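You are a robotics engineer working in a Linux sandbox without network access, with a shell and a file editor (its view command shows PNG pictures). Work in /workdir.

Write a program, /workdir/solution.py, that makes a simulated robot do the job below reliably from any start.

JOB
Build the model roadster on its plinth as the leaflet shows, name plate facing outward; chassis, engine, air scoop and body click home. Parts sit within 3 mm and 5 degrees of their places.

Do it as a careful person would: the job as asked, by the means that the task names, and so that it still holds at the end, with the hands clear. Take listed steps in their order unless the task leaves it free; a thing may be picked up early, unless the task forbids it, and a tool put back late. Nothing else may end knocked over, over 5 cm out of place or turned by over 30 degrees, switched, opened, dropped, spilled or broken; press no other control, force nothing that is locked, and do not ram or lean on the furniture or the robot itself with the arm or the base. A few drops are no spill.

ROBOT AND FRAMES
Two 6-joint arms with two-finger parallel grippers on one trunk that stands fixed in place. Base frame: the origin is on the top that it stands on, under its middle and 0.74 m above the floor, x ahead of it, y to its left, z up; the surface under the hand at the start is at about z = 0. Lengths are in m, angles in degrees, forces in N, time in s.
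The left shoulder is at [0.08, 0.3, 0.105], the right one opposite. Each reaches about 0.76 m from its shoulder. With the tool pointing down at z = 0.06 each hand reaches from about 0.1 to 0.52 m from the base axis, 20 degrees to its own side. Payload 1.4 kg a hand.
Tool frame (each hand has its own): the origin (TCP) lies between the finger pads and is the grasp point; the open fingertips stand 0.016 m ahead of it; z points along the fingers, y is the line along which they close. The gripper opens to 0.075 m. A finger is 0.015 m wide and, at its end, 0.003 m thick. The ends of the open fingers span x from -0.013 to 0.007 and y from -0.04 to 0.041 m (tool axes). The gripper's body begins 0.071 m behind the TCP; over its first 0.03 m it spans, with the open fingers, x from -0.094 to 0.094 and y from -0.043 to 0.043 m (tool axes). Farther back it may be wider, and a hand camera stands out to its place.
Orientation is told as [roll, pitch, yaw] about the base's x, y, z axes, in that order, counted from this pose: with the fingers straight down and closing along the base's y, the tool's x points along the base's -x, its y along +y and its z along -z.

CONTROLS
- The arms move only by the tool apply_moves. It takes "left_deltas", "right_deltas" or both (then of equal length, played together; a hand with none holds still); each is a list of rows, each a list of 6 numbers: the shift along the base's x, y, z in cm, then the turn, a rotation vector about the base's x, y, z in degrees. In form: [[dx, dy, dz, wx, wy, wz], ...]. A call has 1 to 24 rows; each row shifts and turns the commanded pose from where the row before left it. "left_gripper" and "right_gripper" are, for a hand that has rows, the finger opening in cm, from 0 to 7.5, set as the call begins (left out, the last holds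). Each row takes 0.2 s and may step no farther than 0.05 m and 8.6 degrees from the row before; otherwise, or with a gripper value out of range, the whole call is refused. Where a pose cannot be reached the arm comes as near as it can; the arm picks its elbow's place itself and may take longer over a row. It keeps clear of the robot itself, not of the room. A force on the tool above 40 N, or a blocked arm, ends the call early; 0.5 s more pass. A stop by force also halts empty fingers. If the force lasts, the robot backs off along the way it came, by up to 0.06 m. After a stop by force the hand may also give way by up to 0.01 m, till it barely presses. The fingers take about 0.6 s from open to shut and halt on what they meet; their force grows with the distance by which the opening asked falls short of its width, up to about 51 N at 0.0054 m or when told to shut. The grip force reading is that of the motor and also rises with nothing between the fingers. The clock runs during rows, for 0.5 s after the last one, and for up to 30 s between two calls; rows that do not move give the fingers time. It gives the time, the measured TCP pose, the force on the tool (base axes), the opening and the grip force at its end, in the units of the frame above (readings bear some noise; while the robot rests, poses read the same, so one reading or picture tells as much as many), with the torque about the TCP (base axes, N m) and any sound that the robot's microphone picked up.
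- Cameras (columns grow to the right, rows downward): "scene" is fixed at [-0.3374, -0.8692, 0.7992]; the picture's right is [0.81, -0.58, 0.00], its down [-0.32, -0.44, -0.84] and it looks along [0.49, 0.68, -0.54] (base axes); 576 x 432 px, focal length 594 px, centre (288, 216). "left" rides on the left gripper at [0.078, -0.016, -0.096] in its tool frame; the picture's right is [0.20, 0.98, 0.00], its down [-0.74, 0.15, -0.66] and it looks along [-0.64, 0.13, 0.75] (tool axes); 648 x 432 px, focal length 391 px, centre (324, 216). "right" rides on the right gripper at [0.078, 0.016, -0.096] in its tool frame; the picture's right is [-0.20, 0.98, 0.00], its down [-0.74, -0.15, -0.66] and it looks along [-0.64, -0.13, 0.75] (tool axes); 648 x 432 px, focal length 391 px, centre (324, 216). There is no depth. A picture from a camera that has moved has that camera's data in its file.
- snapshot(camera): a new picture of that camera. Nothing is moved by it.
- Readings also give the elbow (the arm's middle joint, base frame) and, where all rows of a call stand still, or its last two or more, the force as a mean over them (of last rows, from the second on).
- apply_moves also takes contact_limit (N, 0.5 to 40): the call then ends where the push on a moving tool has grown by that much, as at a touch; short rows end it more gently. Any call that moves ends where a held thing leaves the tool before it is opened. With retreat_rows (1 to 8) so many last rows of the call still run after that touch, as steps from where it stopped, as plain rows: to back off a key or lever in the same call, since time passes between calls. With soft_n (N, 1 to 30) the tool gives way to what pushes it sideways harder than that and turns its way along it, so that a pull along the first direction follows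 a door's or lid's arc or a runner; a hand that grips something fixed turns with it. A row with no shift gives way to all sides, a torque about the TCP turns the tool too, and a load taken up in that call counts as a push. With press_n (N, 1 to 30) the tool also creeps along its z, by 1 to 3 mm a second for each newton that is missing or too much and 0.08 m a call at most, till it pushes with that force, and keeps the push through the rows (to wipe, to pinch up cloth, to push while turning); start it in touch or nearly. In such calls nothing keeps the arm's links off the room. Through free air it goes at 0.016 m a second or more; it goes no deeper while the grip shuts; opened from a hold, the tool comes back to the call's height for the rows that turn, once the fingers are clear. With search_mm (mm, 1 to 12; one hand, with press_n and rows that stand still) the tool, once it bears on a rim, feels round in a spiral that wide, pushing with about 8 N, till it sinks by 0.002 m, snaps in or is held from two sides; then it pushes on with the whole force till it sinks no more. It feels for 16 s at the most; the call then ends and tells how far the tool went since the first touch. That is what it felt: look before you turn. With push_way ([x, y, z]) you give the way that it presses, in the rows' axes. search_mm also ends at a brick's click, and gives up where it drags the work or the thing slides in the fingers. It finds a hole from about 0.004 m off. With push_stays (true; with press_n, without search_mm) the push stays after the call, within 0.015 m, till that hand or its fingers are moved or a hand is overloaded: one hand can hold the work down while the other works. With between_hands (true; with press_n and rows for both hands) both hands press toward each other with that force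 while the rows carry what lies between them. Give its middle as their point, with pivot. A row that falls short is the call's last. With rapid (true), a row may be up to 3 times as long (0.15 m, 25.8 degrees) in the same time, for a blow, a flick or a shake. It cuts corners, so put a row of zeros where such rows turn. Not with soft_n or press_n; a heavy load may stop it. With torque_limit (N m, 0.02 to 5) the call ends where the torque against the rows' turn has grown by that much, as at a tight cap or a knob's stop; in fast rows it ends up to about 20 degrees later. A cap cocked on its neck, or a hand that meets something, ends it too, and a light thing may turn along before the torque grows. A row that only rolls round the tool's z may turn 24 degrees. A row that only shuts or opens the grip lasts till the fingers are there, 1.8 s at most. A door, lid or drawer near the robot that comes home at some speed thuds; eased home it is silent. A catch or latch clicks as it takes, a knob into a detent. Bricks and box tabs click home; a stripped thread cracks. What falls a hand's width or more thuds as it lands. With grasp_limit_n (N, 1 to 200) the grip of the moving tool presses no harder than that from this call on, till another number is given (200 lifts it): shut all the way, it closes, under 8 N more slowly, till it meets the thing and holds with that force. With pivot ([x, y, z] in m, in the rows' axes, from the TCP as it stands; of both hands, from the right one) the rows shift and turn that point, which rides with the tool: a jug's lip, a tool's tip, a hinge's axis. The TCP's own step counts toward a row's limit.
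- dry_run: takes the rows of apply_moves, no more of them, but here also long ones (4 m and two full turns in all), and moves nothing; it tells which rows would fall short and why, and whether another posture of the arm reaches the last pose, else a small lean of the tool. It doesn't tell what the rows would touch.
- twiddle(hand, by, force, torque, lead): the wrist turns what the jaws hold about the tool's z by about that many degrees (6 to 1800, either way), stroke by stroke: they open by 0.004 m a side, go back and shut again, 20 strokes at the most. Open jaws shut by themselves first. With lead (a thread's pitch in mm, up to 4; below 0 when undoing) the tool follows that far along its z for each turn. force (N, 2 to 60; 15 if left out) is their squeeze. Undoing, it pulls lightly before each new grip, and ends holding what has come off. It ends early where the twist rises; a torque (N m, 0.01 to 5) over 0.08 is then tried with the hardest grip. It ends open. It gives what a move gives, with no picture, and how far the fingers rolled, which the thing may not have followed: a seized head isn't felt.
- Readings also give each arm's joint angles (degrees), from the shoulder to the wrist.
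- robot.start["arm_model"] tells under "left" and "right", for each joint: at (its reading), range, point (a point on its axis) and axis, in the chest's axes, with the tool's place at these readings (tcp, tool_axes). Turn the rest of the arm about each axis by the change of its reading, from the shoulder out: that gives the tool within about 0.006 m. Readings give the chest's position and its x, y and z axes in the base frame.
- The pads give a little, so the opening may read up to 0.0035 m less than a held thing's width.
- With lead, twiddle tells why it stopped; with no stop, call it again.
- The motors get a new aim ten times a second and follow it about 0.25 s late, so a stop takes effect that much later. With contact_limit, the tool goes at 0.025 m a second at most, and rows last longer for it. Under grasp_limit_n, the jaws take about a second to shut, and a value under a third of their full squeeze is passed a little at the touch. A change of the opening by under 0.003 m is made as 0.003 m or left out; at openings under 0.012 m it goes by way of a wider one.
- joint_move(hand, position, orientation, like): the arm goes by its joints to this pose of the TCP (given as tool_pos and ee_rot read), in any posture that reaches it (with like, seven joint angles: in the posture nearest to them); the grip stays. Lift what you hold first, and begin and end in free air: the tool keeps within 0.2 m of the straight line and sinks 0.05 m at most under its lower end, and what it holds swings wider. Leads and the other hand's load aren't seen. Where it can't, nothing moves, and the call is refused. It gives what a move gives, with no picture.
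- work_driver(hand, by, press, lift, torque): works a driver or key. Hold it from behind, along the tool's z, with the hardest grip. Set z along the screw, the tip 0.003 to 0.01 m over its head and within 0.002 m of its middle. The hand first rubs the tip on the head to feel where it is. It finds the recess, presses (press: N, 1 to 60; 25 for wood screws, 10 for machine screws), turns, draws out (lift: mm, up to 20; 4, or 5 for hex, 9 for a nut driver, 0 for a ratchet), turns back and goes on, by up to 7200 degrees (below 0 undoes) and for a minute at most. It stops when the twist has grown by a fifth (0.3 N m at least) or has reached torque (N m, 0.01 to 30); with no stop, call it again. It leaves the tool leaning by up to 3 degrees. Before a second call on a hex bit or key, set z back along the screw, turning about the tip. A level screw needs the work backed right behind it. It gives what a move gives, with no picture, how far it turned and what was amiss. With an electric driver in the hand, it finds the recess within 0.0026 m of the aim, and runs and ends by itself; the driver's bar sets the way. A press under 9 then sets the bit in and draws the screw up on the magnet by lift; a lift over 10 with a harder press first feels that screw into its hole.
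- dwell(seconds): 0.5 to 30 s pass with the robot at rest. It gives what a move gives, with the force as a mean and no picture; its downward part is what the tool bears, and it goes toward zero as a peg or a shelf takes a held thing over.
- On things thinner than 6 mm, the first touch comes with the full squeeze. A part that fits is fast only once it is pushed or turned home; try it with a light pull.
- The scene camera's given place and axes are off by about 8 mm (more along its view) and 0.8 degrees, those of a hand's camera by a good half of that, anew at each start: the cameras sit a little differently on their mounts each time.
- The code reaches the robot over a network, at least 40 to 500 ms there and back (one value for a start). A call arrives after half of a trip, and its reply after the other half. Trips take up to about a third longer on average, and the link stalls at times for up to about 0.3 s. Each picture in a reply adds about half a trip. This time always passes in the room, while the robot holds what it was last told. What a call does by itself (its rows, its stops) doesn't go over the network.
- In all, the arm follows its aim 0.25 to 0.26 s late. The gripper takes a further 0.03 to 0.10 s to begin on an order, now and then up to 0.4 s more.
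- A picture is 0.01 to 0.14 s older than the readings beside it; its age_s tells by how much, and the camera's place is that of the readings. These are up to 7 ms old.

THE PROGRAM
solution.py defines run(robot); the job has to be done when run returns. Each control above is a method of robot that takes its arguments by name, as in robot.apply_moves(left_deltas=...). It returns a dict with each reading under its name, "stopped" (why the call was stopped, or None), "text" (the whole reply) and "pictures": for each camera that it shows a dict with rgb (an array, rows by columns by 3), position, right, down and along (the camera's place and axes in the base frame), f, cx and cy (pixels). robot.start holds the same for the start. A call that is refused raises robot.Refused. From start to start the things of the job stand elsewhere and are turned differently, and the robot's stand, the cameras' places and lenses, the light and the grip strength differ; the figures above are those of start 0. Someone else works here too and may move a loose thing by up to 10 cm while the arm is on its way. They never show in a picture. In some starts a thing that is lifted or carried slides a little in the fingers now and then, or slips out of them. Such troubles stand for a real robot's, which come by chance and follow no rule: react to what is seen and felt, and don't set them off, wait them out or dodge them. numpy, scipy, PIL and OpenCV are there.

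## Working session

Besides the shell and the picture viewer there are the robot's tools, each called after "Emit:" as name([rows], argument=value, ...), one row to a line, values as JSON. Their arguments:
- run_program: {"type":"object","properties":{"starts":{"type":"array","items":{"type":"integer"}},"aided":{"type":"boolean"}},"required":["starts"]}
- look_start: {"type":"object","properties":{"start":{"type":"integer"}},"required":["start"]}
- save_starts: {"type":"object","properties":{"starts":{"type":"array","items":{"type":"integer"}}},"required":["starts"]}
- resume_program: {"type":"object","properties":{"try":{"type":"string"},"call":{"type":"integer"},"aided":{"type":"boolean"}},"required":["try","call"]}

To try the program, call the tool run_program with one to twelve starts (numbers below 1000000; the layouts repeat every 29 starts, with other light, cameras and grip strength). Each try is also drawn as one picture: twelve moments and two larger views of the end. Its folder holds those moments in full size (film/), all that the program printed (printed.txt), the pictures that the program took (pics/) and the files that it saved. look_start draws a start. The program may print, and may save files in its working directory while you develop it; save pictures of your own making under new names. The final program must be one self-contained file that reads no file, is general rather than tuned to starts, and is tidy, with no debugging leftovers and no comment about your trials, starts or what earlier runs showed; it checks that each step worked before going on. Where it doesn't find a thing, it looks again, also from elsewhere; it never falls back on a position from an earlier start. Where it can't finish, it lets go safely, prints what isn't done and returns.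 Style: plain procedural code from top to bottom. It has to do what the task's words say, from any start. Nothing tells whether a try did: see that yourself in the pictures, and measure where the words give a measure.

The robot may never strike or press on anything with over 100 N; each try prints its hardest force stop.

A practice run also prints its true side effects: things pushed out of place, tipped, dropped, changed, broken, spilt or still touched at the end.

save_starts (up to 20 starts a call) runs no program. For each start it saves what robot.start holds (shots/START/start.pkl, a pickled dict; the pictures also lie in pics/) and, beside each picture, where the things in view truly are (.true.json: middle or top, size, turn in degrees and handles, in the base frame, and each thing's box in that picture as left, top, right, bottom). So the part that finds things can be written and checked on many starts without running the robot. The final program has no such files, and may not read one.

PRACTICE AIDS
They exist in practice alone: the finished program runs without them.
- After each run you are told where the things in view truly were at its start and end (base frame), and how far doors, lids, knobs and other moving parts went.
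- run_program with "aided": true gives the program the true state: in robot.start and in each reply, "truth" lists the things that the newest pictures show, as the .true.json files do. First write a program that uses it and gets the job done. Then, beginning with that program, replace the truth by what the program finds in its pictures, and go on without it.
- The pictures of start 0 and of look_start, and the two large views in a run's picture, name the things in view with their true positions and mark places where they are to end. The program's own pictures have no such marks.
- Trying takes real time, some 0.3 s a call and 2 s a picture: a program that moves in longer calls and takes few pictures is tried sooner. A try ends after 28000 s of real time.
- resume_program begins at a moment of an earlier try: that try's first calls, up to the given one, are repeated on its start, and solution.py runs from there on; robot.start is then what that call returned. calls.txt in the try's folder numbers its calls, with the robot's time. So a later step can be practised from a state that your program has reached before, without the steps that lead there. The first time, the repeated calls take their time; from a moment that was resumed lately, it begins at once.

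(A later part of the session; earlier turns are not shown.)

View /tmp/m.png

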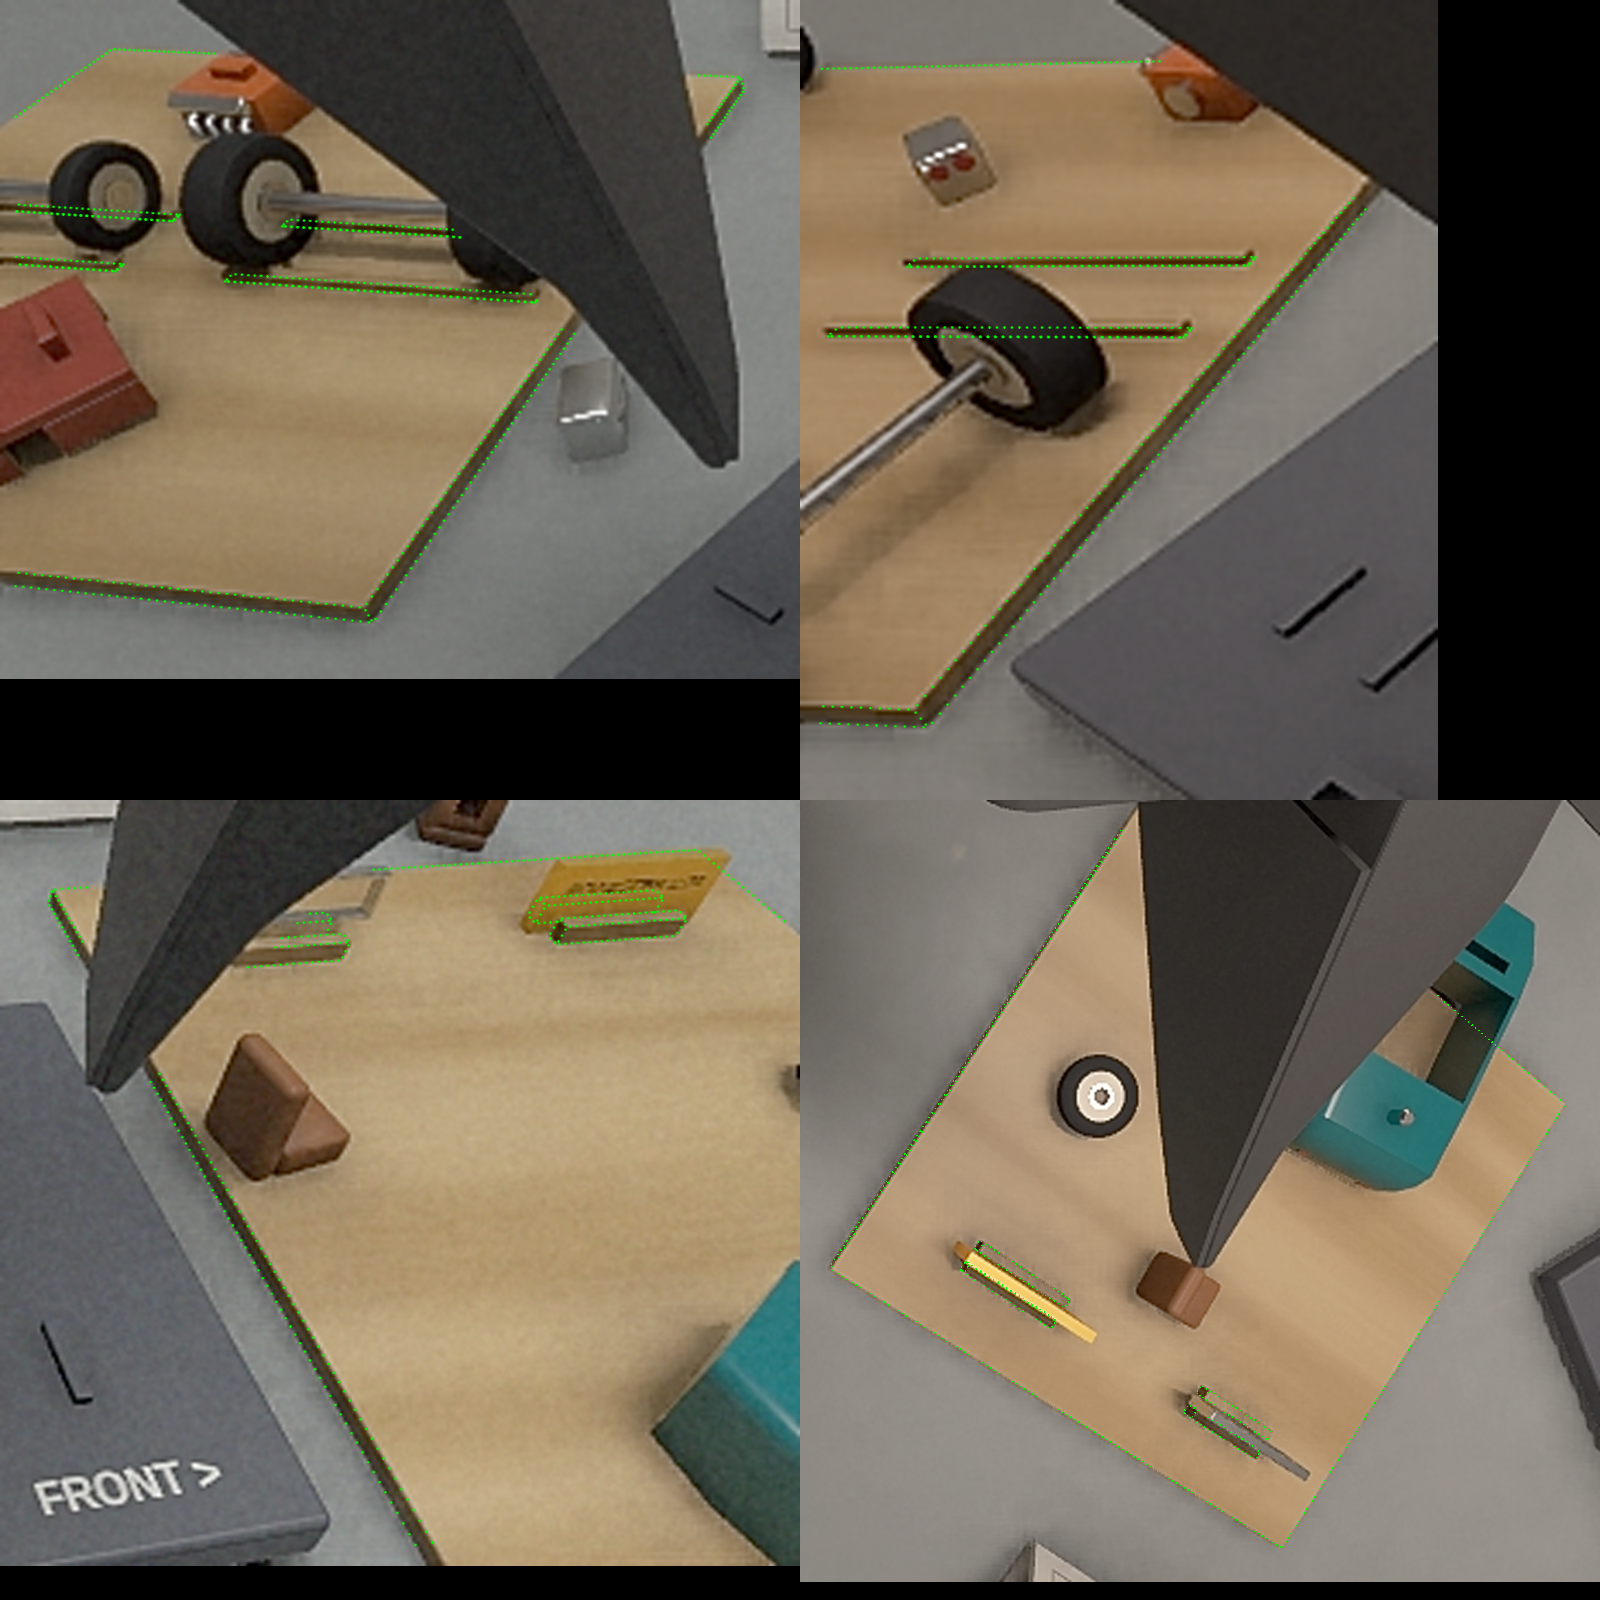

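```bash
cd /workdir && ls -la . src dev && cat src/10_geom.py
```

```text
.:
total 56
drwxr-xr-x  8 agent agent  4096 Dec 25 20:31 .
drwxr-xr-x 22 root  root   4096 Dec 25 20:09 ..
drwxr-xr-x  2 agent agent  4096 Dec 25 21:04 dev
drwxr-xr-x  2 agent agent  4096 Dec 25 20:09 pics
drwxr-xr-x 16 agent agent  4096 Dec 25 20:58 runs
drwxr-xr-x 34 agent agent  4096 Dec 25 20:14 shots
-rw-r--r--  1 agent agent 22198 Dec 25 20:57 solution.py
drwxr-xr-x  2 agent agent  4096 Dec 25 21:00 src
drwxr-xr-x  3 agent agent  4096 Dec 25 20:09 start0

dev:
total 232
drwxr-xr-x 2 agent agent  4096 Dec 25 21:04 .
drwxr-xr-x 8 agent agent  4096 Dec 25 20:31 ..
-rw-r--r-- 1 agent agent  5219 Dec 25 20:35 base.py
-rw-r--r-- 1 agent agent 14765 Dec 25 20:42 bodyviews.pkl
-rw-r--r-- 1 agent agent  2017 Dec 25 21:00 c1.py
-rw-r--r-- 1 agent agent  3264 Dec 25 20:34 cal1.py
-rw-r--r-- 1 agent agent 12671 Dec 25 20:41 chassisviews.pkl
-rw-r--r-- 1 agent agent 12705 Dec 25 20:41 chassisviews2.pkl
-rw-r--r-- 1 agent agent   597 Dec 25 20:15 e1.py
-rw-r--r-- 1 agent agent   834 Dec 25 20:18 e2.py
-rw-r--r-- 1 agent agent  1007 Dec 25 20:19 e3.py
-rw-r--r-- 1 agent agent   784 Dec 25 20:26 e4.py
-rw-r--r-- 1 agent agent   742 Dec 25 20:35 e5.py
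-rw-r--r-- 1 agent agent  2905 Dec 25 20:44 engineviews.pkl
-rw-r--r-- 1 agent agent   434 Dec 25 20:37 f1.py
-rw-r--r-- 1 agent agent  3748 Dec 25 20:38 f2.py
-rw-r--r-- 1 agent agent  2905 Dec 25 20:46 fatviews.pkl
-rw-r--r-- 1 agent agent   727 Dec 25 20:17 kin0.py
-rw-r--r-- 1 agent agent  4826 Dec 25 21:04 lib.py
-rw-r--r-- 1 agent agent  1015 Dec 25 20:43 m2.py
-rw-r--r-- 1 agent agent  1248 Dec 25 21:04 m_board.py
-rw-r--r-- 1 agent agent  1431 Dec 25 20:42 m_body.py
-rw-r--r-- 1 agent agent  1435 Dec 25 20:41 m_chassis.py
-rw-r--r-- 1 agent agent  4062 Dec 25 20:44 m_small.py
-rw-r--r-- 1 agent agent   624 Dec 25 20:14 mont.py
-rw-r--r-- 1 agent agent   443 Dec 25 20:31 p1.py
-rw-r--r-- 1 agent agent  1459 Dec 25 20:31 p2.py
-rw-r--r-- 1 agent agent   851 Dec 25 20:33 p3.py
-rw-r--r-- 1 agent agent  2905 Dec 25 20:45 plateviews.pkl
-rw-r--r-- 1 agent agent 20334 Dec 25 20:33 plinthviews.pkl
-rw-r--r-- 1 agent agent   166 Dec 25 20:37 q.py
-rw-r--r-- 1 agent agent  3251 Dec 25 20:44 radiatorviews.pkl
-rw-r--r-- 1 agent agent  2905 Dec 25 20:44 scoopviews.pkl
-rw-r--r-- 1 agent agent  2559 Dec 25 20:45 screenviews.pkl
-rw-r--r-- 1 agent agent  4981 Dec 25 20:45 seatviews.pkl
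-rw-r--r-- 1 agent agent  2082 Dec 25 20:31 shapefit.py
-rw-r--r-- 1 agent agent   792 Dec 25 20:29 show.py
-rw-r--r-- 1 agent agent  3251 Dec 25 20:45 spareviews.pkl
-rw-r--r-- 1 agent agent  2528 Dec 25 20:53 survey_pick.py
-rw-r--r-- 1 agent agent   638 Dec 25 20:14 tab.py
-rw-r--r-- 1 agent agent  3251 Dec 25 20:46 thinviews.pkl
-rw-r--r-- 1 agent agent  1666 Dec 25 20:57 x_survey.py

src:
total 52
drwxr-xr-x 2 agent agent 4096 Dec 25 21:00 .
drwxr-xr-x 8 agent agent 4096 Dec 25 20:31 ..
-rw-r--r-- 1 agent agent 7843 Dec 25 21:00 10_geom.py
-rw-r--r-- 1 agent agent 5541 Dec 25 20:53 20_parts.py
-rw-r--r-- 1 agent agent 6345 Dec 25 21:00 30_fit.py
-rw-r--r-- 1 agent agent 5177 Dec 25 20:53 40_arm.py
-rw-r--r-- 1 agent agent 2007 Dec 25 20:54 45_move.py
-rw-r--r-- 1 agent agent 5061 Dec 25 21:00 50_see.py
import cv2
import numpy as np
from scipy.linalg import block_diag
from scipy.spatial import ConvexHull
from scipy.spatial.transform import Rotation

MM = 0.001
DEG = np.pi / 180
UP = np.array([0.0, 0.0, 1.0])


# ---------------------------------------------------------------- poses

def unit(v):
    v = np.asarray(v, float)
    return v / np.maximum(np.linalg.norm(v, axis=-1, keepdims=True), 1e-12)


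def turn(vector):
    """Rotation matrix of a rotation vector."""
    return cv2.Rodrigues(np.asarray(vector, float))[0]


def turn_of(R):
    """Rotation vector of a rotation matrix."""
    return Rotation.from_matrix(R).as_rotvec()


def rx(a):
    return turn([a, 0, 0])


def ry(a):
    return turn([0, a, 0])


def rz(a):
    return turn([0, 0, a])


def pose(R=np.eye(3), p=(0, 0, 0)):
    T = np.eye(4)
    T[:3, :3], T[:3, 3] = R, p
    return T


def inv(T):
    return pose(T[:3, :3].T, -T[:3, :3].T @ T[:3, 3])


def carry(T, points):
    return np.asarray(points) @ T[:3, :3].T + T[:3, 3]


def shifted(T, by):
    return pose(T[:3, :3], T[:3, 3] + by)


def nudged(T, step):
    """T shifted by step[:3] and turned about its own origin by step[3:], both in the outer frame's axes."""
    return pose(turn(step[3:]) @ T[:3, :3], T[:3, 3] + step[:3])


def between(A, B):
    """The step that nudges A into B."""
    return np.r_[B[:3, 3] - A[:3, 3], turn_of(B[:3, :3] @ A[:3, :3].T)]


def apart(A, B):
    """Distance and angle between two poses."""
    step = between(A, B)
    return np.linalg.norm(step[:3]), np.linalg.norm(step[3:])


def heading(T):
    return np.arctan2(T[1, 0], T[0, 0])


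# ---------------------------------------------------------------- shapes (sizes in mm)

def block(x, y, z, chamfer=0.0):
    """Corners of a box, its top edges chamfered."""
    c = chamfer
    corners = [(a, b, h) for a in x for b in y for h in (z[0], z[1] - c)]
    if c:
        corners += [(a, b, z[1]) for a in (x[0] + c, x[1] - c) for b in (y[0] + c, y[1] - c)]
    return np.array(corners, float)


def rounded(corners, radius):
    """A convex shape grown by a radius all round."""
    ways = unit([(a, b, c) for a in (-1, 0, 1) for b in (-1, 0, 1) for c in (-1, 0, 1) if a or b or c])
    return (np.asarray(corners, float)[:, None] + radius * ways).reshape(-1, 3)


def cushion(x, y, z, radius):
    """A box with all its edges rounded."""
    return rounded(block(*[(a + radius, b - radius) for a, b in (x, y, z)]), radius)


def lathe(profile, axis, at=(0, 0, 0), sides=16):
    """A turned shape; the profile lists (place along the axis, radius)."""
    a = (np.arange(sides) + 0.5) * 2 * np.pi / sides
    grow = 2 / (1 + np.cos(np.pi / sides))
    rings = [np.c_[np.full(sides, h), grow * r * np.cos(a), grow * r * np.sin(a)] for h, r in profile]
    return np.roll(np.vstack(rings), axis, axis=1) + at


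def both(half):
    return (-half, half)


def around(middle, half):
    return (middle - half, middle + half)


def facets(points):
    """Planes of a convex hull, and its edges as (corner, corner, plane, plane)."""
    hull = ConvexHull(points)
    scaled = hull.equations * [1, 1, 1, 50]
    same = (np.abs(scaled[:, None] - scaled).max(2) < 1e-4).argmax(1)
    kept, index = np.unique(same, return_inverse=True)
    edges = [(*np.delete(hull.simplices[i], k), index[i], index[j])
             for i, others in enumerate(hull.neighbors) for k, j in enumerate(others) if index[i] < index[j]]
    return hull.equations[kept], np.array(edges), hull


def depth_in(model, points):
    """How far each point lies outside each piece (negative inside)."""
    return np.maximum.reduceat(points @ model["planes"][:, :3].T + model["planes"][:, 3], model["first"], axis=1)


def build(pieces, spacing=1.0):
    """Model of convex pieces, each (corners, paint, kind); kind is sharp, smooth, hole or mark.

    It holds the pieces' planes, points along their edges and painted spots on their faces.
    """
    rng = np.random.default_rng(0)
    planes, first, lines, spots = [], [], [], []
    for k, (corners, paint, kind) in enumerate(pieces):
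        corners = corners * MM
        eq, edges, hull = facets(corners)
        first.append(sum(map(len, planes)))
        planes.append(eq)
        for a, b, f, g in edges:
            way = corners[b] - corners[a]
            share = np.linalg.norm(way) / (spacing * MM)
            count = max(1, round(share))
            crease = kind != "smooth" and eq[f, :3] @ eq[g, :3] < 0.8
            for t in (np.arange(count) + 0.5) / count:
                lines.append([*(corners[a] + t * way), *unit(way), *eq[f, :3], *eq[g, :3],
                              crease, share / count, k, a, b, t])
        corner = corners[hull.simplices]
        area = np.linalg.norm(np.cross(corner[:, 1] - corner[:, 0], corner[:, 2] - corner[:, 0]), axis=1) / 2
        count = int(area.sum() / (1.6 * spacing * MM) ** 2) + 1
        face = np.searchsorted(np.cumsum(area) / area.sum(), (np.arange(count) + 0.5) / count)
        where = np.einsum("ij,ijk->ik", rng.dirichlet([1, 1, 1], count), corner[face])
        spots.append(np.c_[where, hull.equations[face, :3] * (-1 if kind == "hole" else 1), np.full(count, k)])
    lines, spots = np.array(lines), np.vstack(spots)
    hole = np.array([kind == "hole" for _, _, kind in pieces])
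    model = {"planes": np.vstack(planes).astype(np.float32), "first": np.array(first), "hole": hole,
             "paints": np.array([paint for _, paint, _ in pieces])}

    def exposed(points, piece, slack):
        depth = depth_in(model, points)
        depth[np.arange(len(points)), piece] = 1
        solid, void = depth[:, ~hole].min(1), depth[:, hole].min(1, initial=1)
        return np.where(hole[piece], solid < 0.3 * MM, solid > slack) & (void > slack)

    piece = lines[:, 14].astype(int)
    seamless = np.array([kind == "smooth" for _, _, kind in pieces])[piece]
    lines = lines[exposed(lines[:, :3], piece, np.where(seamless, 0.05 * MM, -0.05 * MM))]
    spots = spots[exposed(spots[:, :3], spots[:, 6].astype(int), 0.02 * MM)]
    corners = np.vstack([c for c, _, kind in pieces if kind != "hole"]) * MM
    middle = (corners.min(0) + corners.max(0)) / 2
    model.update(edge=lines[:, :3], way=lines[:, 3:6], left=lines[:, 6:9], right=lines[:, 9:12],
                 crease=lines[:, 12] > 0, length=lines[:, 13] * spacing * MM, piece=lines[:, 14].astype(int), source=lines[:, 15:],
                 spot=spots[:, :3], normal=spots[:, 3:6], paint=model["paints"][spots[:, 6].astype(int)],
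                 corners=corners[ConvexHull(corners).vertices], middle=middle,
                 radius=np.linalg.norm(corners - middle, axis=1).max())
    return model


def hidden_by(model, T, points, eye):
    """Which points the model at pose T hides from the eye."""
    back = inv(T)
    points, eye = carry(back, points), carry(back, eye)
    way = unit(eye - points)
    near = np.linalg.norm(np.cross(model["middle"] - points, way), axis=1) < model["radius"]
    hidden = np.zeros(len(points), bool)
    if not near.any():
        return hidden
    planes, first, hole = model["planes"], model["first"], model["hole"]
    grown = np.repeat(np.where(hole, 0.15 * MM, -0.12 * MM), np.diff(np.r_[first, len(planes)]))
    height = points[near].astype(np.float32) @ planes[:, :3].T + (planes[:, 3] - grown).astype(np.float32)
    slope = way[near].astype(np.float32) @ planes[:, :3].T
    slope[np.abs(slope) < 1e-7] = 1e-7
    t = -height / slope
    enter = np.maximum(np.maximum.reduceat(np.where(slope < 0, t, -1), first, axis=1), 0)
    leave = np.minimum.reduceat(np.where(slope > 0, t, 9), first, axis=1)
    blocked = (leave > enter)[:, ~hole]
    for k in np.flatnonzero(hole):
        blocked &= ~((enter[:, [k]] <= enter[:, ~hole]) & (leave[:, [k]] >= leave[:, ~hole]))
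    hidden[near] = blocked.any(1)
    return hidden
```

```bash
cd /workdir && cat src/20_parts.py src/30_fit.py
```

```text
# ---------------------------------------------------------------- the kit (x forward, z up, origin under the socket)

def plinth_shape():
    pieces = [(block(both(114.3), (-74.3, 59.3), (0, 14)), "slate", "sharp"),
              (block(both(30), both(18.7), (14, 38), 2), "slate", "sharp"),
              (block(both(31.9), around(-66, 5.85), (14, 22)), "slate", "sharp"),
              (block(both(27.3), around(-66, 2.2), (14, 22)), "any", "hole")]
    return pieces + [(block(around(x, 1.65), around(y, 8.2), (14, 16.3)), "slate", "sharp")
                     for x in (-70.9, -45.3, 54.3, 77.9) for y in both(38.5)]


def axle_shape(radius, width):
    pieces = [(lathe([(-32, 3), (32, 3)], 1, sides=12), "chrome", "smooth")]
    for s in (-1, 1):
        tyre = [(32, radius - 1.5), (33.5, radius), (30.5 + width, radius), (32 + width, radius - 1.5)]
        hub = [(31.9, 0.625 * radius), (32.1 + width, 0.625 * radius)]
        pieces += [(lathe([(s * y, r) for y, r in tyre], 1, sides=24), "black", "smooth"),
                   (lathe([(s * y, r) for y, r in hub], 1, sides=20), "any", "sharp")]
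    return pieces


def chassis_shape():
    boxes = [block(both(87.8), both(24.9), (9.6, 13.9)), block((-49.7, -6.3), both(23.75), (13.9, 19), 1.5),
             block(around(46, 9), both(5), (13.9, 21), 1.2), block(around(77.1, 2.05), both(8.9), (13.9, 21.8), 1.2)]
    for s in (-1, 1):
        boxes += [block(x, around(22 * s, 2.9), (0, 9.6)) for x in ((-87.8, -66.6), (-57.4, 57.4), (66.6, 87.8))]
        boxes += [block(around(-30, 5), around(11.5 * s, 3.5), (19, 25), 1.2)]
    return [(box, "red", "sharp") for box in boxes]


def engine_shape():
    pieces = [(block(both(15.85), both(12), (0, 16.8)), "orange", "sharp"),
              (block(both(6), both(3), (16.8, 22), 0.9), "orange", "sharp"),
              (lathe([(15.85, 5.1), (19.1, 5.1)], 0, (0, 0, 8.65), 12), "any", "sharp")]
    for s in (-1, 1):
        cover = block(both(13.7), both(2.7), both(1.75)) @ rx(-34 * s * DEG).T + (0, 13.6 * s, 14.25)
        pieces += [(cover, "chrome", "sharp"), (lathe([(-15.5, 1.4), (8.5, 1.4)], 0, (0, 16.4 * s, 3.7), 8), "any", "smooth")]
    return pieces


def radiator_shape():
    lamps = [lathe([(-0.7, 2.2), (4, 4.6), (5.6, 4.6)], 0, (0, y, 13.9), 12) for y in both(19.4)]
    return [(cushion(both(5.35), both(15), (0, 30), 2.7), "teal", "smooth"),
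            (block((4.85, 6), both(11.25), (2.7, 27.3)), "grille", "sharp")] + [(lamp, "any", "smooth") for lamp in lamps]


def scoop_shape():
    dots = [lathe([(10.4, 2.45), (11.25, 2.45)], 0, (0, y, 10.5), 12) for y in both(3.1)]
    return [(cushion(both(10.9), both(6.9), (0, 15), 1.8), "chrome", "smooth")] + [(dot, "red", "sharp") for dot in dots]


def seat_shape():
    return [(cushion((-10.3, 10.2), both(10), (0, 9.9), 2.4), "brown", "smooth"),
            (cushion((-16.7, -9.7), both(9.8), (0, 32), 2.4), "brown", "smooth")]


def body_shape():
    sections = ((-61.2, 23.2, 13.3), (-58.2, 26, 19.4), (-51.4, 28.8, 26), (24.3, 28.8, 26), (36.5, 27.2, 26), (50.3, 21, 26))
    shoulder = [(5 * np.cos(a) - 5, 5 * np.sin(a) - 5) for a in np.radians([0, 30, 60, 90])]
    shell = [(x, s * (y + dy), h) for x, y, z in sections for s in (-1, 1)
             for dy, h in [(0, 0)] + [(dy, z + dz) for dy, dz in shoulder]]
    return [(np.array(shell, float), "teal", "smooth"), (block(both(22.1), both(24.1), (0, 26)), "any", "hole"),
            (block(around(29.6, 2.2), both(15.3), (17, 26)), "any", "hole"),
            (lathe([(26, 2.9), (33.2, 2.9), (34.2, 1.9)], 2, (-39.3, 0, 0), 12), "any", "sharp")]


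def spare_shape():
    return [(lathe([(0, 13.5), (1.2, 15), (6.8, 15), (8, 13.5)], 2, sides=24), "black", "smooth"),
            (lathe([(-0.1, 9.4), (8.1, 9.4)], 2, sides=20), "cream", "sharp"),
            (lathe([(-0.15, 3.1), (8.15, 3.1)], 2, sides=12), "any", "hole")]


def windscreen_shape():
    return [(block(both(1.9), both(24), (10, 28)), "chrome", "sharp"), (block(both(1.9), both(22.4), (11.6, 26.4)), "any", "hole"),
            (block(both(1.9), both(15), (0, 10)), "any", "sharp")]


def plate_shape():
    return [(block(both(27), both(2), (0.6, 26)), "gold", "sharp")]


def chassis_board_shape():
    rails = [block(around(x, half), around(y + s * gap, 1.5), (6, 9))
             for x, half, y, gap in ((-60, 42, 5, 11), (60, 48, 0, 12)) for s in (-1, 1)]
    return [(box, "wood", "sharp") for box in [block(both(120), both(110), (0, 6))] + rails]


def coach_board_shape():
    rails = [block(around(x, half), around(80 + s * 4.5, 2), (6, 13)) for x, half in ((-55, 18), (50, 20)) for s in (-1, 1)]
    return [(box, "wood", "sharp") for box in [block(both(110), both(110), (0, 6))] + rails]


def leaflet_shape():
    sheet = block((0, 1), both(210), (0, 297)) @ ry(27 * DEG).T
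    return [(sheet, "paper", "sharp")]


def finger_shape(s):
    """Sections from the tip back: z, x of the near and the far edge, and the thickness at each."""
    sections = ((16, 5.3, -3.8, 2.8, 2.9), (14, 6.3, -6, 3.4, 2.1), (6, 7, -14.6, 4.5, 2.7), (-6, 6.8, -25, 6.7, 4.7),
                (-14, 7.2, -32, 8.5, 6.8), (-24, 7.1, -42, 13, 10.2), (-34, 7.1, -53.7, 17.1, 13.7),
                (-44, 7.3, -72.7, 21.2, 16.6), (-52, 6.5, -93, 25.1, 18.9), (-70, 6.5, -93, 25.1, 18.9))
    rings = [np.array([(near, 0.035 * (16 - z), z), (far, 0.035 * (16 - z), z), (near, a, z), (far, b, z)]) * (1, s, 1)
             for z, near, far, a, b in sections]
    return [(np.vstack(pair), "black", "smooth") for pair in zip(rings, rings[1:])]


# ---------------------------------------------------------------- fitting shapes to pictures

def project(picture, points):
    """Pixels and depths of points."""
    local = carry(inv(picture["pose"]), points)
    depth = np.maximum(local[..., 2], 0.01)
    return local[..., :2] / depth[..., None] * picture["f"] + picture["centre"], depth


def sight(picture, pixels):
    """Directions of the rays through pixels."""
    flat = (np.asarray(pixels, float) - picture["centre"]) / picture["f"]
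    return unit(np.concatenate([flat, np.ones_like(flat[..., :1])], -1) @ picture["pose"][:3, :3].T)


def on_level(picture, pixels, z):
    """Where the rays through pixels meet the level z."""
    eye, ray = picture["pose"][:3, 3], sight(picture, pixels)
    return eye + ray * ((z - eye[2]) / np.minimum(ray[..., 2], -1e-3))[..., None]


def sample(image, pixels):
    """Image values at pixels given as rows by columns by 2."""
    pixels = np.asarray(pixels, np.float32)
    return cv2.remap(image, pixels[..., 0], pixels[..., 1], cv2.INTER_LINEAR, borderMode=cv2.BORDER_REPLICATE)


def in_view(picture, points):
    """Which points fall inside the picture and beside the gripper."""
    pixels, depth = project(picture, points)
    rows, columns = picture["free"].shape
    u, v = np.rint(pixels[:, 0].clip(0, columns - 1)).astype(int), np.rint(pixels[:, 1].clip(0, rows - 1)).astype(int)
    return picture["free"][v, u] & (depth > 0.03)


def unhidden(picture, points, things):
    seen = in_view(picture, points)
    for model, T in things:
        index = np.flatnonzero(seen)
        seen[index] = ~hidden_by(model, T, points[index], picture["pose"][:3, 3])
    return seen


def outline(picture, model, T, things, most=900):
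    """Indices of the model's edge points that show in the picture."""
    to_eye = unit(carry(inv(T), picture["pose"][:3, 3]) - model["edge"])
    left, right = (to_eye * model["left"]).sum(1), (to_eye * model["right"]).sum(1)
    hollow = model["hole"][model["piece"]]
    shows = (left * right < 0) | model["crease"] & (hollow | (np.minimum(left, right) > 0.05))
    index = np.flatnonzero(shows & (np.abs((to_eye * model["way"]).sum(1)) < 0.97))
    index = index[in_view(picture, carry(T, model["edge"][index]))]
    index = index[np.linspace(0, len(index) - 1, min(most, len(index))).astype(int)]
    return index[unhidden(picture, carry(T, model["edge"][index]), things)]


def edge_profile(picture, points, ways, reach):
    """Edge strength across each edge point, with the offsets in pixels and the directions across."""
    pixels, _ = project(picture, points)
    along = unit(project(picture, points + ways * MM)[0] - pixels)
    across = np.c_[-along[:, 1], along[:, 0]]
    offsets = np.arange(-reach - 1, reach + 1.1, 0.5)
    grid = pixels[:, None] + offsets[:, None] * across[:, None]
    tone = sum(sample(picture["tone"], grid + s * along[:, None]).astype(np.float32) for s in (-1.3, 0, 1.3)) / (3 * 256)
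    return np.linalg.norm(tone[:, 2:] - tone[:, :-2], axis=2), offsets[1:-1], across, pixels


def match_edges(picture, points, ways, spread):
    """For each edge point the offset to the picture's edge nearby, and the weight of that match."""
    strength, offsets, across, pixels = edge_profile(picture, points, ways, int(2.5 * spread + 2))
    before, middle, after = strength[:, :-2], strength[:, 1:-1], strength[:, 2:]
    peak = (middle >= before) & (middle > after)
    place = offsets[1:-1] + 0.25 * (before - after) / np.minimum(before + after - 2 * middle, -1e-6)
    clear = np.maximum(middle - picture["grain"], 0)
    likely = peak * clear / (clear + 4) * np.exp(-0.5 * (np.where(peak, place, 0) / spread) ** 2)
    likely = likely ** 2
    total = likely.sum(1)
    offset = (likely * np.where(peak, place, 0)).sum(1) / np.maximum(total, 1e-9)
    return offset, np.sqrt(likely.max(1)), across, pixels


def pixel_gain(picture, points, across):
    """Pixels moved across an edge for each metre that its point moves."""
    R = picture["pose"][:3, :3]
    local = carry(inv(picture["pose"]), points)
    gain = np.c_[across, -(across * local[:, :2]).sum(1) / local[:, 2]] * picture["f"] / local[:, [2]]
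    return gain @ R.T


def belief(shift, angle):
    """Weights that hold a pose to within so many mm and degrees along and about the axes."""
    return np.diag(1 / np.r_[np.broadcast_to(shift, 3) * MM, np.broadcast_to(angle, 3) * DEG] ** 2)


def fit(group, T, pictures, others=(), weights=belief(20, 20), expected=None, spreads=(6, 3, 1.5, 1), most=900):
    """Lay a rigid group of (model, pose within the group) on the edges in the pictures.

    Returns the pose, the share of its edges that were found, and how firmly they hold it.
    """
    expected = T if expected is None else expected
    found, firmness = 0.0, np.zeros((6, 6))
    for spread in spreads:
        things = [(model, T @ L) for model, L in group] + list(others)
        views = []
        for picture in pictures:
            picked = [(model, L, outline(picture, model, T @ L, things, most)) for model, L in group]
            points = np.vstack([carry(L, model["edge"][i]) for model, L, i in picked])
            ways = np.vstack([model["way"][i] @ L[:3, :3].T for model, L, i in picked])
            if len(points) > 5:
                views.append((picture, points, ways))
        if not views:
            return T, 0.0, firmness
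        for _ in range(4):
            firmness, pull, matched = np.zeros((6, 6)), np.zeros(6), []
            for picture, local, ways in views:
                points = carry(T, local)
                offset, weight, across, _ = match_edges(picture, points, ways @ T[:3, :3].T, spread)
                gain = pixel_gain(picture, points, across)
                J = np.c_[gain, np.cross(points - T[:3, 3], gain)]
                matched.append(weight)
                weight = weight / (4 + spread ** 2)
                firmness += J.T @ (J * weight[:, None])
                pull += J.T @ (weight * offset)
            step = np.linalg.solve(firmness + weights, 1.3 * pull + weights @ between(T, expected))
            T = nudged(T, step)
            found = np.concatenate(matched).mean()
            if np.abs(step[:3]).max() < 0.02 * MM * spread and np.abs(step[3:]).max() < 0.05 * DEG * spread:
                break
    return T, found, firmness
```

```bash
cd /workdir && cat src/40_arm.py src/45_move.py src/50_see.py
```

```text
# ---------------------------------------------------------------- the arms' geometry

SIDES = {"left": 1, "right": -1}
DOWNWARD = np.diag([-1.0, 1.0, -1.0])
LINKS = ((2, (0.02, 0, 0)), (1, (0, 0, 0.264)), (1, (0.245, 0, 0.06)), (1, (0, 0, -0.074)), (0, (0, 0, 0)),
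         (2, (-0.044, 0, -0.1663)))
MASSES = np.array([0, 1.4, 1.0, 0.45, 0.4, 0.8])
LOWEST = np.radians([-148, -88, -66, -178, -88, -118])
HIGHEST = np.radians([148, 118, 85, -2, 88, 118])


def shoulder(side):
    return np.array([0.06, 0.3 * side, 0.105])


def spin(axis, angles):
    """Rotation matrices about a coordinate axis."""
    i, j = (axis + 1) % 3, (axis + 2) % 3
    R = np.zeros(np.shape(angles) + (3, 3))
    R[..., axis, axis] = 1
    R[..., i, i] = R[..., j, j] = np.cos(angles)
    R[..., j, i] = np.sin(angles)
    R[..., i, j] = -R[..., j, i]
    return R


def links(side, angles):
    """Poses of the six links and of the tool."""
    T = np.zeros(angles.shape[:-1] + (7, 4, 4))
    T[..., 3, 3] = 1
    R, p = np.eye(3), shoulder(side)
    for k, (axis, length) in enumerate(LINKS):
        R = R @ spin(axis, angles[..., k])
        T[..., k, :3, :3], T[..., k, :3, 3] = R, p
        p = p + R @ length
    T[..., 6, :3, :3], T[..., 6, :3, 3] = R @ DOWNWARD, p
    return T


def joint_axes(frames):
    return np.stack([frames[..., k, :3, axis] for k, (axis, _) in enumerate(LINKS)], -2)


def gravity_torques(frames):
    origins = frames[..., :3, 3]
    middles = (origins[..., :-1, :] + origins[..., 1:, :]) / 2
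    mass = np.cumsum(MASSES[::-1])[::-1]
    moment = np.flip(np.cumsum(np.flip(middles * MASSES[:, None], -2), -2), -2) - origins[..., :-1, :] * mass[:, None]
    return (np.cross(moment, -9.81 * UP) * joint_axes(frames)).sum(-1)


def solve(side, T):
    """Joint angles for tool poses; nan where the arm is too short."""
    R = T[..., :3, :3]
    wrist = T[..., :3, 3] - R @ DOWNWARD @ LINKS[5][1] - shoulder(side)
    swing = np.arctan2(wrist[..., 1], wrist[..., 0])
    M = spin(2, -swing) @ R @ DOWNWARD
    pitch = np.arctan2(M[..., 0, 2], M[..., 2, 2])
    out = np.hypot(wrist[..., 0], wrist[..., 1]) - 0.02 + 0.074 * np.sin(pitch)
    high = wrist[..., 2] + 0.074 * np.cos(pitch)
    upper, fore = 0.264, np.hypot(0.245, 0.06)
    cosine = (out ** 2 + high ** 2 - upper ** 2 - fore ** 2) / (2 * upper * fore)
    bend = np.arccos(np.where(np.abs(cosine) < 1, cosine, np.nan))
    lean = np.arctan2(out, high) - np.arctan2(fore * np.sin(bend), upper + fore * np.cos(bend))
    elbow = bend - np.arctan2(0.245, 0.06)
    return np.stack([swing, lean, elbow, pitch - lean - elbow, np.arcsin(np.clip(-M[..., 1, 2], -1, 1)),
                     np.arctan2(M[..., 1, 0], M[..., 1, 1])], -1)


def leeway(angles):
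    """Degrees left to the nearest joint limit."""
    return np.nan_to_num(np.minimum(angles - LOWEST, HIGHEST - angles).min(-1) / DEG, nan=-99)


def offsets(arm, angles):
    """By how much the joints truly stand off their readings."""
    return arm["errors"][6:12] + arm["errors"][12:18] * gravity_torques(links(arm["side"], angles))


def mountings(arm):
    """The corrections at the foot of the arm and at its tool."""
    foot = pose(p=shoulder(arm["side"]))
    return nudged(foot, arm["errors"][:6]) @ inv(foot), nudged(np.eye(4), arm["errors"][18:])


def true_links(arm, angles):
    foot, tip = mountings(arm)
    frames = foot @ links(arm["side"], angles + offsets(arm, angles))
    frames[..., 6, :, :] = frames[..., 6, :, :] @ tip
    return frames


def tool_at(arm, angles):
    """Where the tool truly is at these joint readings."""
    return true_links(arm, angles)[..., 6, :, :]


def angles_for(arm, T):
    """The joint readings that truly bring the tool to these poses."""
    foot, tip = mountings(arm)
    angles = solve(arm["side"], inv(foot) @ T @ inv(tip))
    return angles - offsets(arm, angles - arm["errors"][6:12])


def arm_balls(arm, angles):
    """Middles and radii of balls that fill the arm from the gripper's body back."""
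    balls = [(6, (x, y, -0.08), 0.012) for x in (-0.084, -0.04, 0.0) for y in both(0.034)]
    balls += [(6, (0.081, -0.016 * arm["side"], -0.102), 0.02), (6, (0.04, -0.01 * arm["side"], -0.112), 0.018),
              (6, (-0.044, 0, -0.105), 0.034), (6, (-0.044, 0, -0.14), 0.034), (4, (0, 0, 0), 0.04),
              (3, (0.05, 0, -0.074), 0.04), (3, (0.04, 0, -0.02), 0.035), (3, (0, 0, 0), 0.045)]
    balls += [(2, (x, 0, 0.06), 0.04) for x in (0.06, 0.12, 0.18)] + [(1, (0, 0, z), 0.045) for z in (0.264, 0.2, 0.13, 0.065, 0)]
    link, place, radius = map(np.array, zip(*balls))
    frames = true_links(arm, angles)[..., link, :, :]
    return np.einsum("...kij,kj->...ki", frames[..., :3, :3], place) + frames[..., :3, 3], radius


def finger_points(opening):
    """Points all over the two fingers, in the tool frame."""
    rings = np.array([corners[:4] for corners, _, _ in finger_shape(1)] + [finger_shape(1)[-1][0][4:]]) * MM
    rings = np.concatenate([rings, (rings[1:-2] + rings[2:-1]) / 2])
    points = np.concatenate([rings, (rings[:, [0, 2]] + rings[:, [1, 3]]) / 2], 1).reshape(-1, 3) + (0, opening / 2, 0)
    return np.vstack([points, points * (1, -1, 1)])


# ---------------------------------------------------------------- moving

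def read_pose(reply, hand):
    R = Rotation.from_euler("xyz", reply[hand + "_ee_rot"], degrees=True).as_matrix()
    return pose(R @ DOWNWARD, reply[hand + "_tool_pos"])


def camera_pose(shot):
    return pose(Rotation.from_matrix(np.c_[shot["right"], shot["down"], shot["along"]]).as_matrix(), shot["position"])


def new_arm(robot, hand):
    tool = read_pose(robot.start, hand)
    angles = solve(SIDES[hand], tool)
    mount = inv(tool) @ camera_pose(robot.start["pictures"][hand])
    return {"robot": robot, "hand": hand, "side": SIDES[hand], "angles": angles, "aim": angles, "errors": np.zeros(24),
            "read_mount": mount, "mount": mount, "opening": robot.start[hand + "_opening"], "reply": robot.start}


def rows_along(arm, path):
    """Rows that take the commanded pose through these joint angles."""
    stops = [arm["aim"]]
    for goal in path:
        fine = links(arm["side"], np.linspace(stops[-1], goal, 9))[:, 6]
        count = 8 * max(max(d / 0.04, a / (7.5 * DEG)) for d, a in map(apart, fine, fine[1:]))
        stops += list(np.linspace(stops[-1], goal, int(count) + 2)[1:])
    poses = links(arm["side"], np.array(stops))[:, 6]
    return [(between(A, B) / np.repeat([0.01, DEG], 3)).tolist() for A, B in zip(poses, poses[1:])]


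def drive(arm, path, opening=None, **options):
    """Move through joint angles. Tells whether the arm got there."""
    hand, rows = arm["hand"], rows_along(arm, path)
    if opening is not None:
        options[hand + "_gripper"] = float(np.clip(opening * 100, 0, 7.5))
    for first in range(0, len(rows), 24):
        reply = arm["robot"].apply_moves(**{hand + "_deltas": rows[first:first + 24]}, **options)
        arm.update(reply=reply, opening=reply[hand + "_opening"], angles=solve(arm["side"], read_pose(reply, hand)))
        if reply["stopped"]:
            arm["aim"] = arm["angles"]
            return False
    arm["aim"] = path[-1]
    return True


# ---------------------------------------------------------------- pictures and the arms' own errors

TONES = (np.sqrt(np.arange(256) / 255) * 255 * 256).astype(np.uint16)
EXPECTED_ERRORS = np.r_[[8 * MM] * 3, [0.7 * DEG] * 3, np.radians([1, 1, 1, 2.5, 2.5, 2.5]),
                        np.radians([0.01, 0.1, 0.1, 0.5, 0.5, 0.01]), [1.5 * MM] * 3, [0.4 * DEG] * 3]
WOBBLE = np.diag(np.repeat([0.5 * MM, 0.15 * DEG], 3) ** 2)


def new_picture(arm, shot, opening):
    angles = solve(arm["side"], camera_pose(shot) @ inv(arm["read_mount"]))
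    picture = {"arm": arm, "angles": angles, "opening": opening, "rgb": shot["rgb"], "f": shot["f"], "grain": 1.0,
               "centre": np.array([shot["cx"], shot["cy"]]) - 0.5, "pose": tool_at(arm, angles) @ arm["mount"],
               "tone": cv2.GaussianBlur(TONES[shot["rgb"]], (0, 0), 0.6)}
    picture["free"] = beside_gripper(picture)
    return picture


def beside_gripper(picture):
    """Mask of the pixels that the camera's own gripper leaves free."""
    own = dict(picture, pose=picture["arm"]["mount"])
    mask = np.zeros(picture["rgb"].shape[:2], np.uint8)
    pieces = [corners * MM + (0, s * picture["opening"] / 2, 0) for s in (-1, 1) for corners, _, _ in finger_shape(s)]
    for corners in pieces + [block((-93, 12), both(46), (-85, -69)) * MM]:
        cv2.fillConvexPoly(mask, cv2.convexHull(np.rint(project(own, corners)[0]).astype(np.int32)), 1)
    mask[[0, -1]] = mask[:, [0, -1]] = 1
    return cv2.dilate(mask, np.ones((7, 7), np.uint8)) == 0


def find_mount(arm, pictures):
    """Find how the camera sits on its gripper from the outline of the fingers."""
    free = np.zeros(pictures[0]["free"].shape, bool)
    free[3:300, 3:-3] = True
    tone = np.mean([picture["tone"] for picture in pictures], 0, dtype=np.float32)
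    still = dict(pictures[0], pose=arm["read_mount"], free=free, tone=tone)
    fingers = [(build(finger_shape(s), 1.5), pose(p=(0, s * still["opening"] / 2, 0))) for s in (-1, 1)]
    begins = [pose(p=arm["read_mount"][:3, :3] @ (x, y, z) * MM) for x in (-5, 0, 5) for y in (-5, 0, 5) for z in (-9, 0, 9)]
    fits = [fit(fingers, T, [still], (), belief(12, 0.5), np.eye(4), (8, 4, 2), 120) for T in begins]
    T = fit(fingers, max(fits, key=lambda f: f[1])[0], [still], (), belief(12, 0.5), np.eye(4), (1.5, 1, 1))[0]
    arm["mount"] = inv(T) @ arm["read_mount"]
    for picture in pictures:
        picture["free"] = beside_gripper(picture)
        picture["pose"] = tool_at(arm, picture["angles"]) @ arm["mount"]


def error_effects(arm, angles, point):
    """How each of the arm's errors moves and turns a thing at this point that the camera sees."""
    frames = true_links(arm, angles)

    def turning(axes, origins):
        return np.c_[np.cross(axes, point - origins), axes]

    def sliding(axes):
        return np.c_[axes, 0 * axes]

    joints, tool_axes = turning(joint_axes(frames), frames[:6, :3, 3]), frames[6, :3, :3].T
    sag = joints * gravity_torques(links(arm["side"], angles))[:, None]
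    return np.vstack([sliding(np.eye(3)), turning(np.eye(3), shoulder(arm["side"])), joints, sag,
                      sliding(tool_axes), turning(tool_axes, frames[6, :3, 3])]).T


def sighting(picture, mark, T, firmness):
    """Record that a picture shows a landmark at pose T."""
    return {"arm": picture["arm"], "angles": picture["angles"], "mark": mark, "local": inv(picture["pose"]) @ T,
            "weights": firmness @ np.linalg.inv(np.eye(6) + WOBBLE @ firmness)}


def calibrate(arms, sightings, rounds=4):
    """Adjust the arms' errors and the poses of the landmarks, which lie flat on the table, until all sightings agree."""
    marks = list({id(s["mark"]): s["mark"] for s in sightings}.values())
    first = {id(arm): 24 * k for k, arm in enumerate(arms)} | {id(mark): 48 + 6 * k for k, mark in enumerate(marks)}
    flat = belief((500, 500, 0.1), (0.03, 0.03, 90))
    for k in range(rounds):
        H = block_diag(*[np.diag(EXPECTED_ERRORS ** -2)] * 2, *[flat] * len(marks))
        pull = H @ np.concatenate([-arm["errors"] for arm in arms] + [between(m["pose"], levelled(m["pose"])) for m in marks])
        for s in sightings:
            arm, mark = s["arm"], s["mark"]
            miss = between(tool_at(arm, s["angles"]) @ arm["mount"] @ s["local"], mark["pose"])
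            s["misfit"] = miss @ s["weights"] @ miss
            weights = s["weights"] / (1 + s["misfit"] / (15 * 8 ** max(rounds - 3 - k, 0)))
            J = np.c_[error_effects(arm, s["angles"], mark["pose"][:3, 3]), -np.eye(6)]
            index = np.r_[first[id(arm)] + np.arange(24), first[id(mark)] + np.arange(6)]
            H[np.ix_(index, index)] += J.T @ weights @ J
            pull[index] += J.T @ weights @ miss
        step = np.linalg.solve(H, pull)
        for arm in arms:
            arm["errors"] = arm["errors"] + step[first[id(arm)]:][:24]
        for mark in marks:
            mark["pose"] = nudged(mark["pose"], step[first[id(mark)]:][:6])


def levelled(T, z=0.0):
    return pose(rz(heading(T)), (T[0, 3], T[1, 3], z))
```

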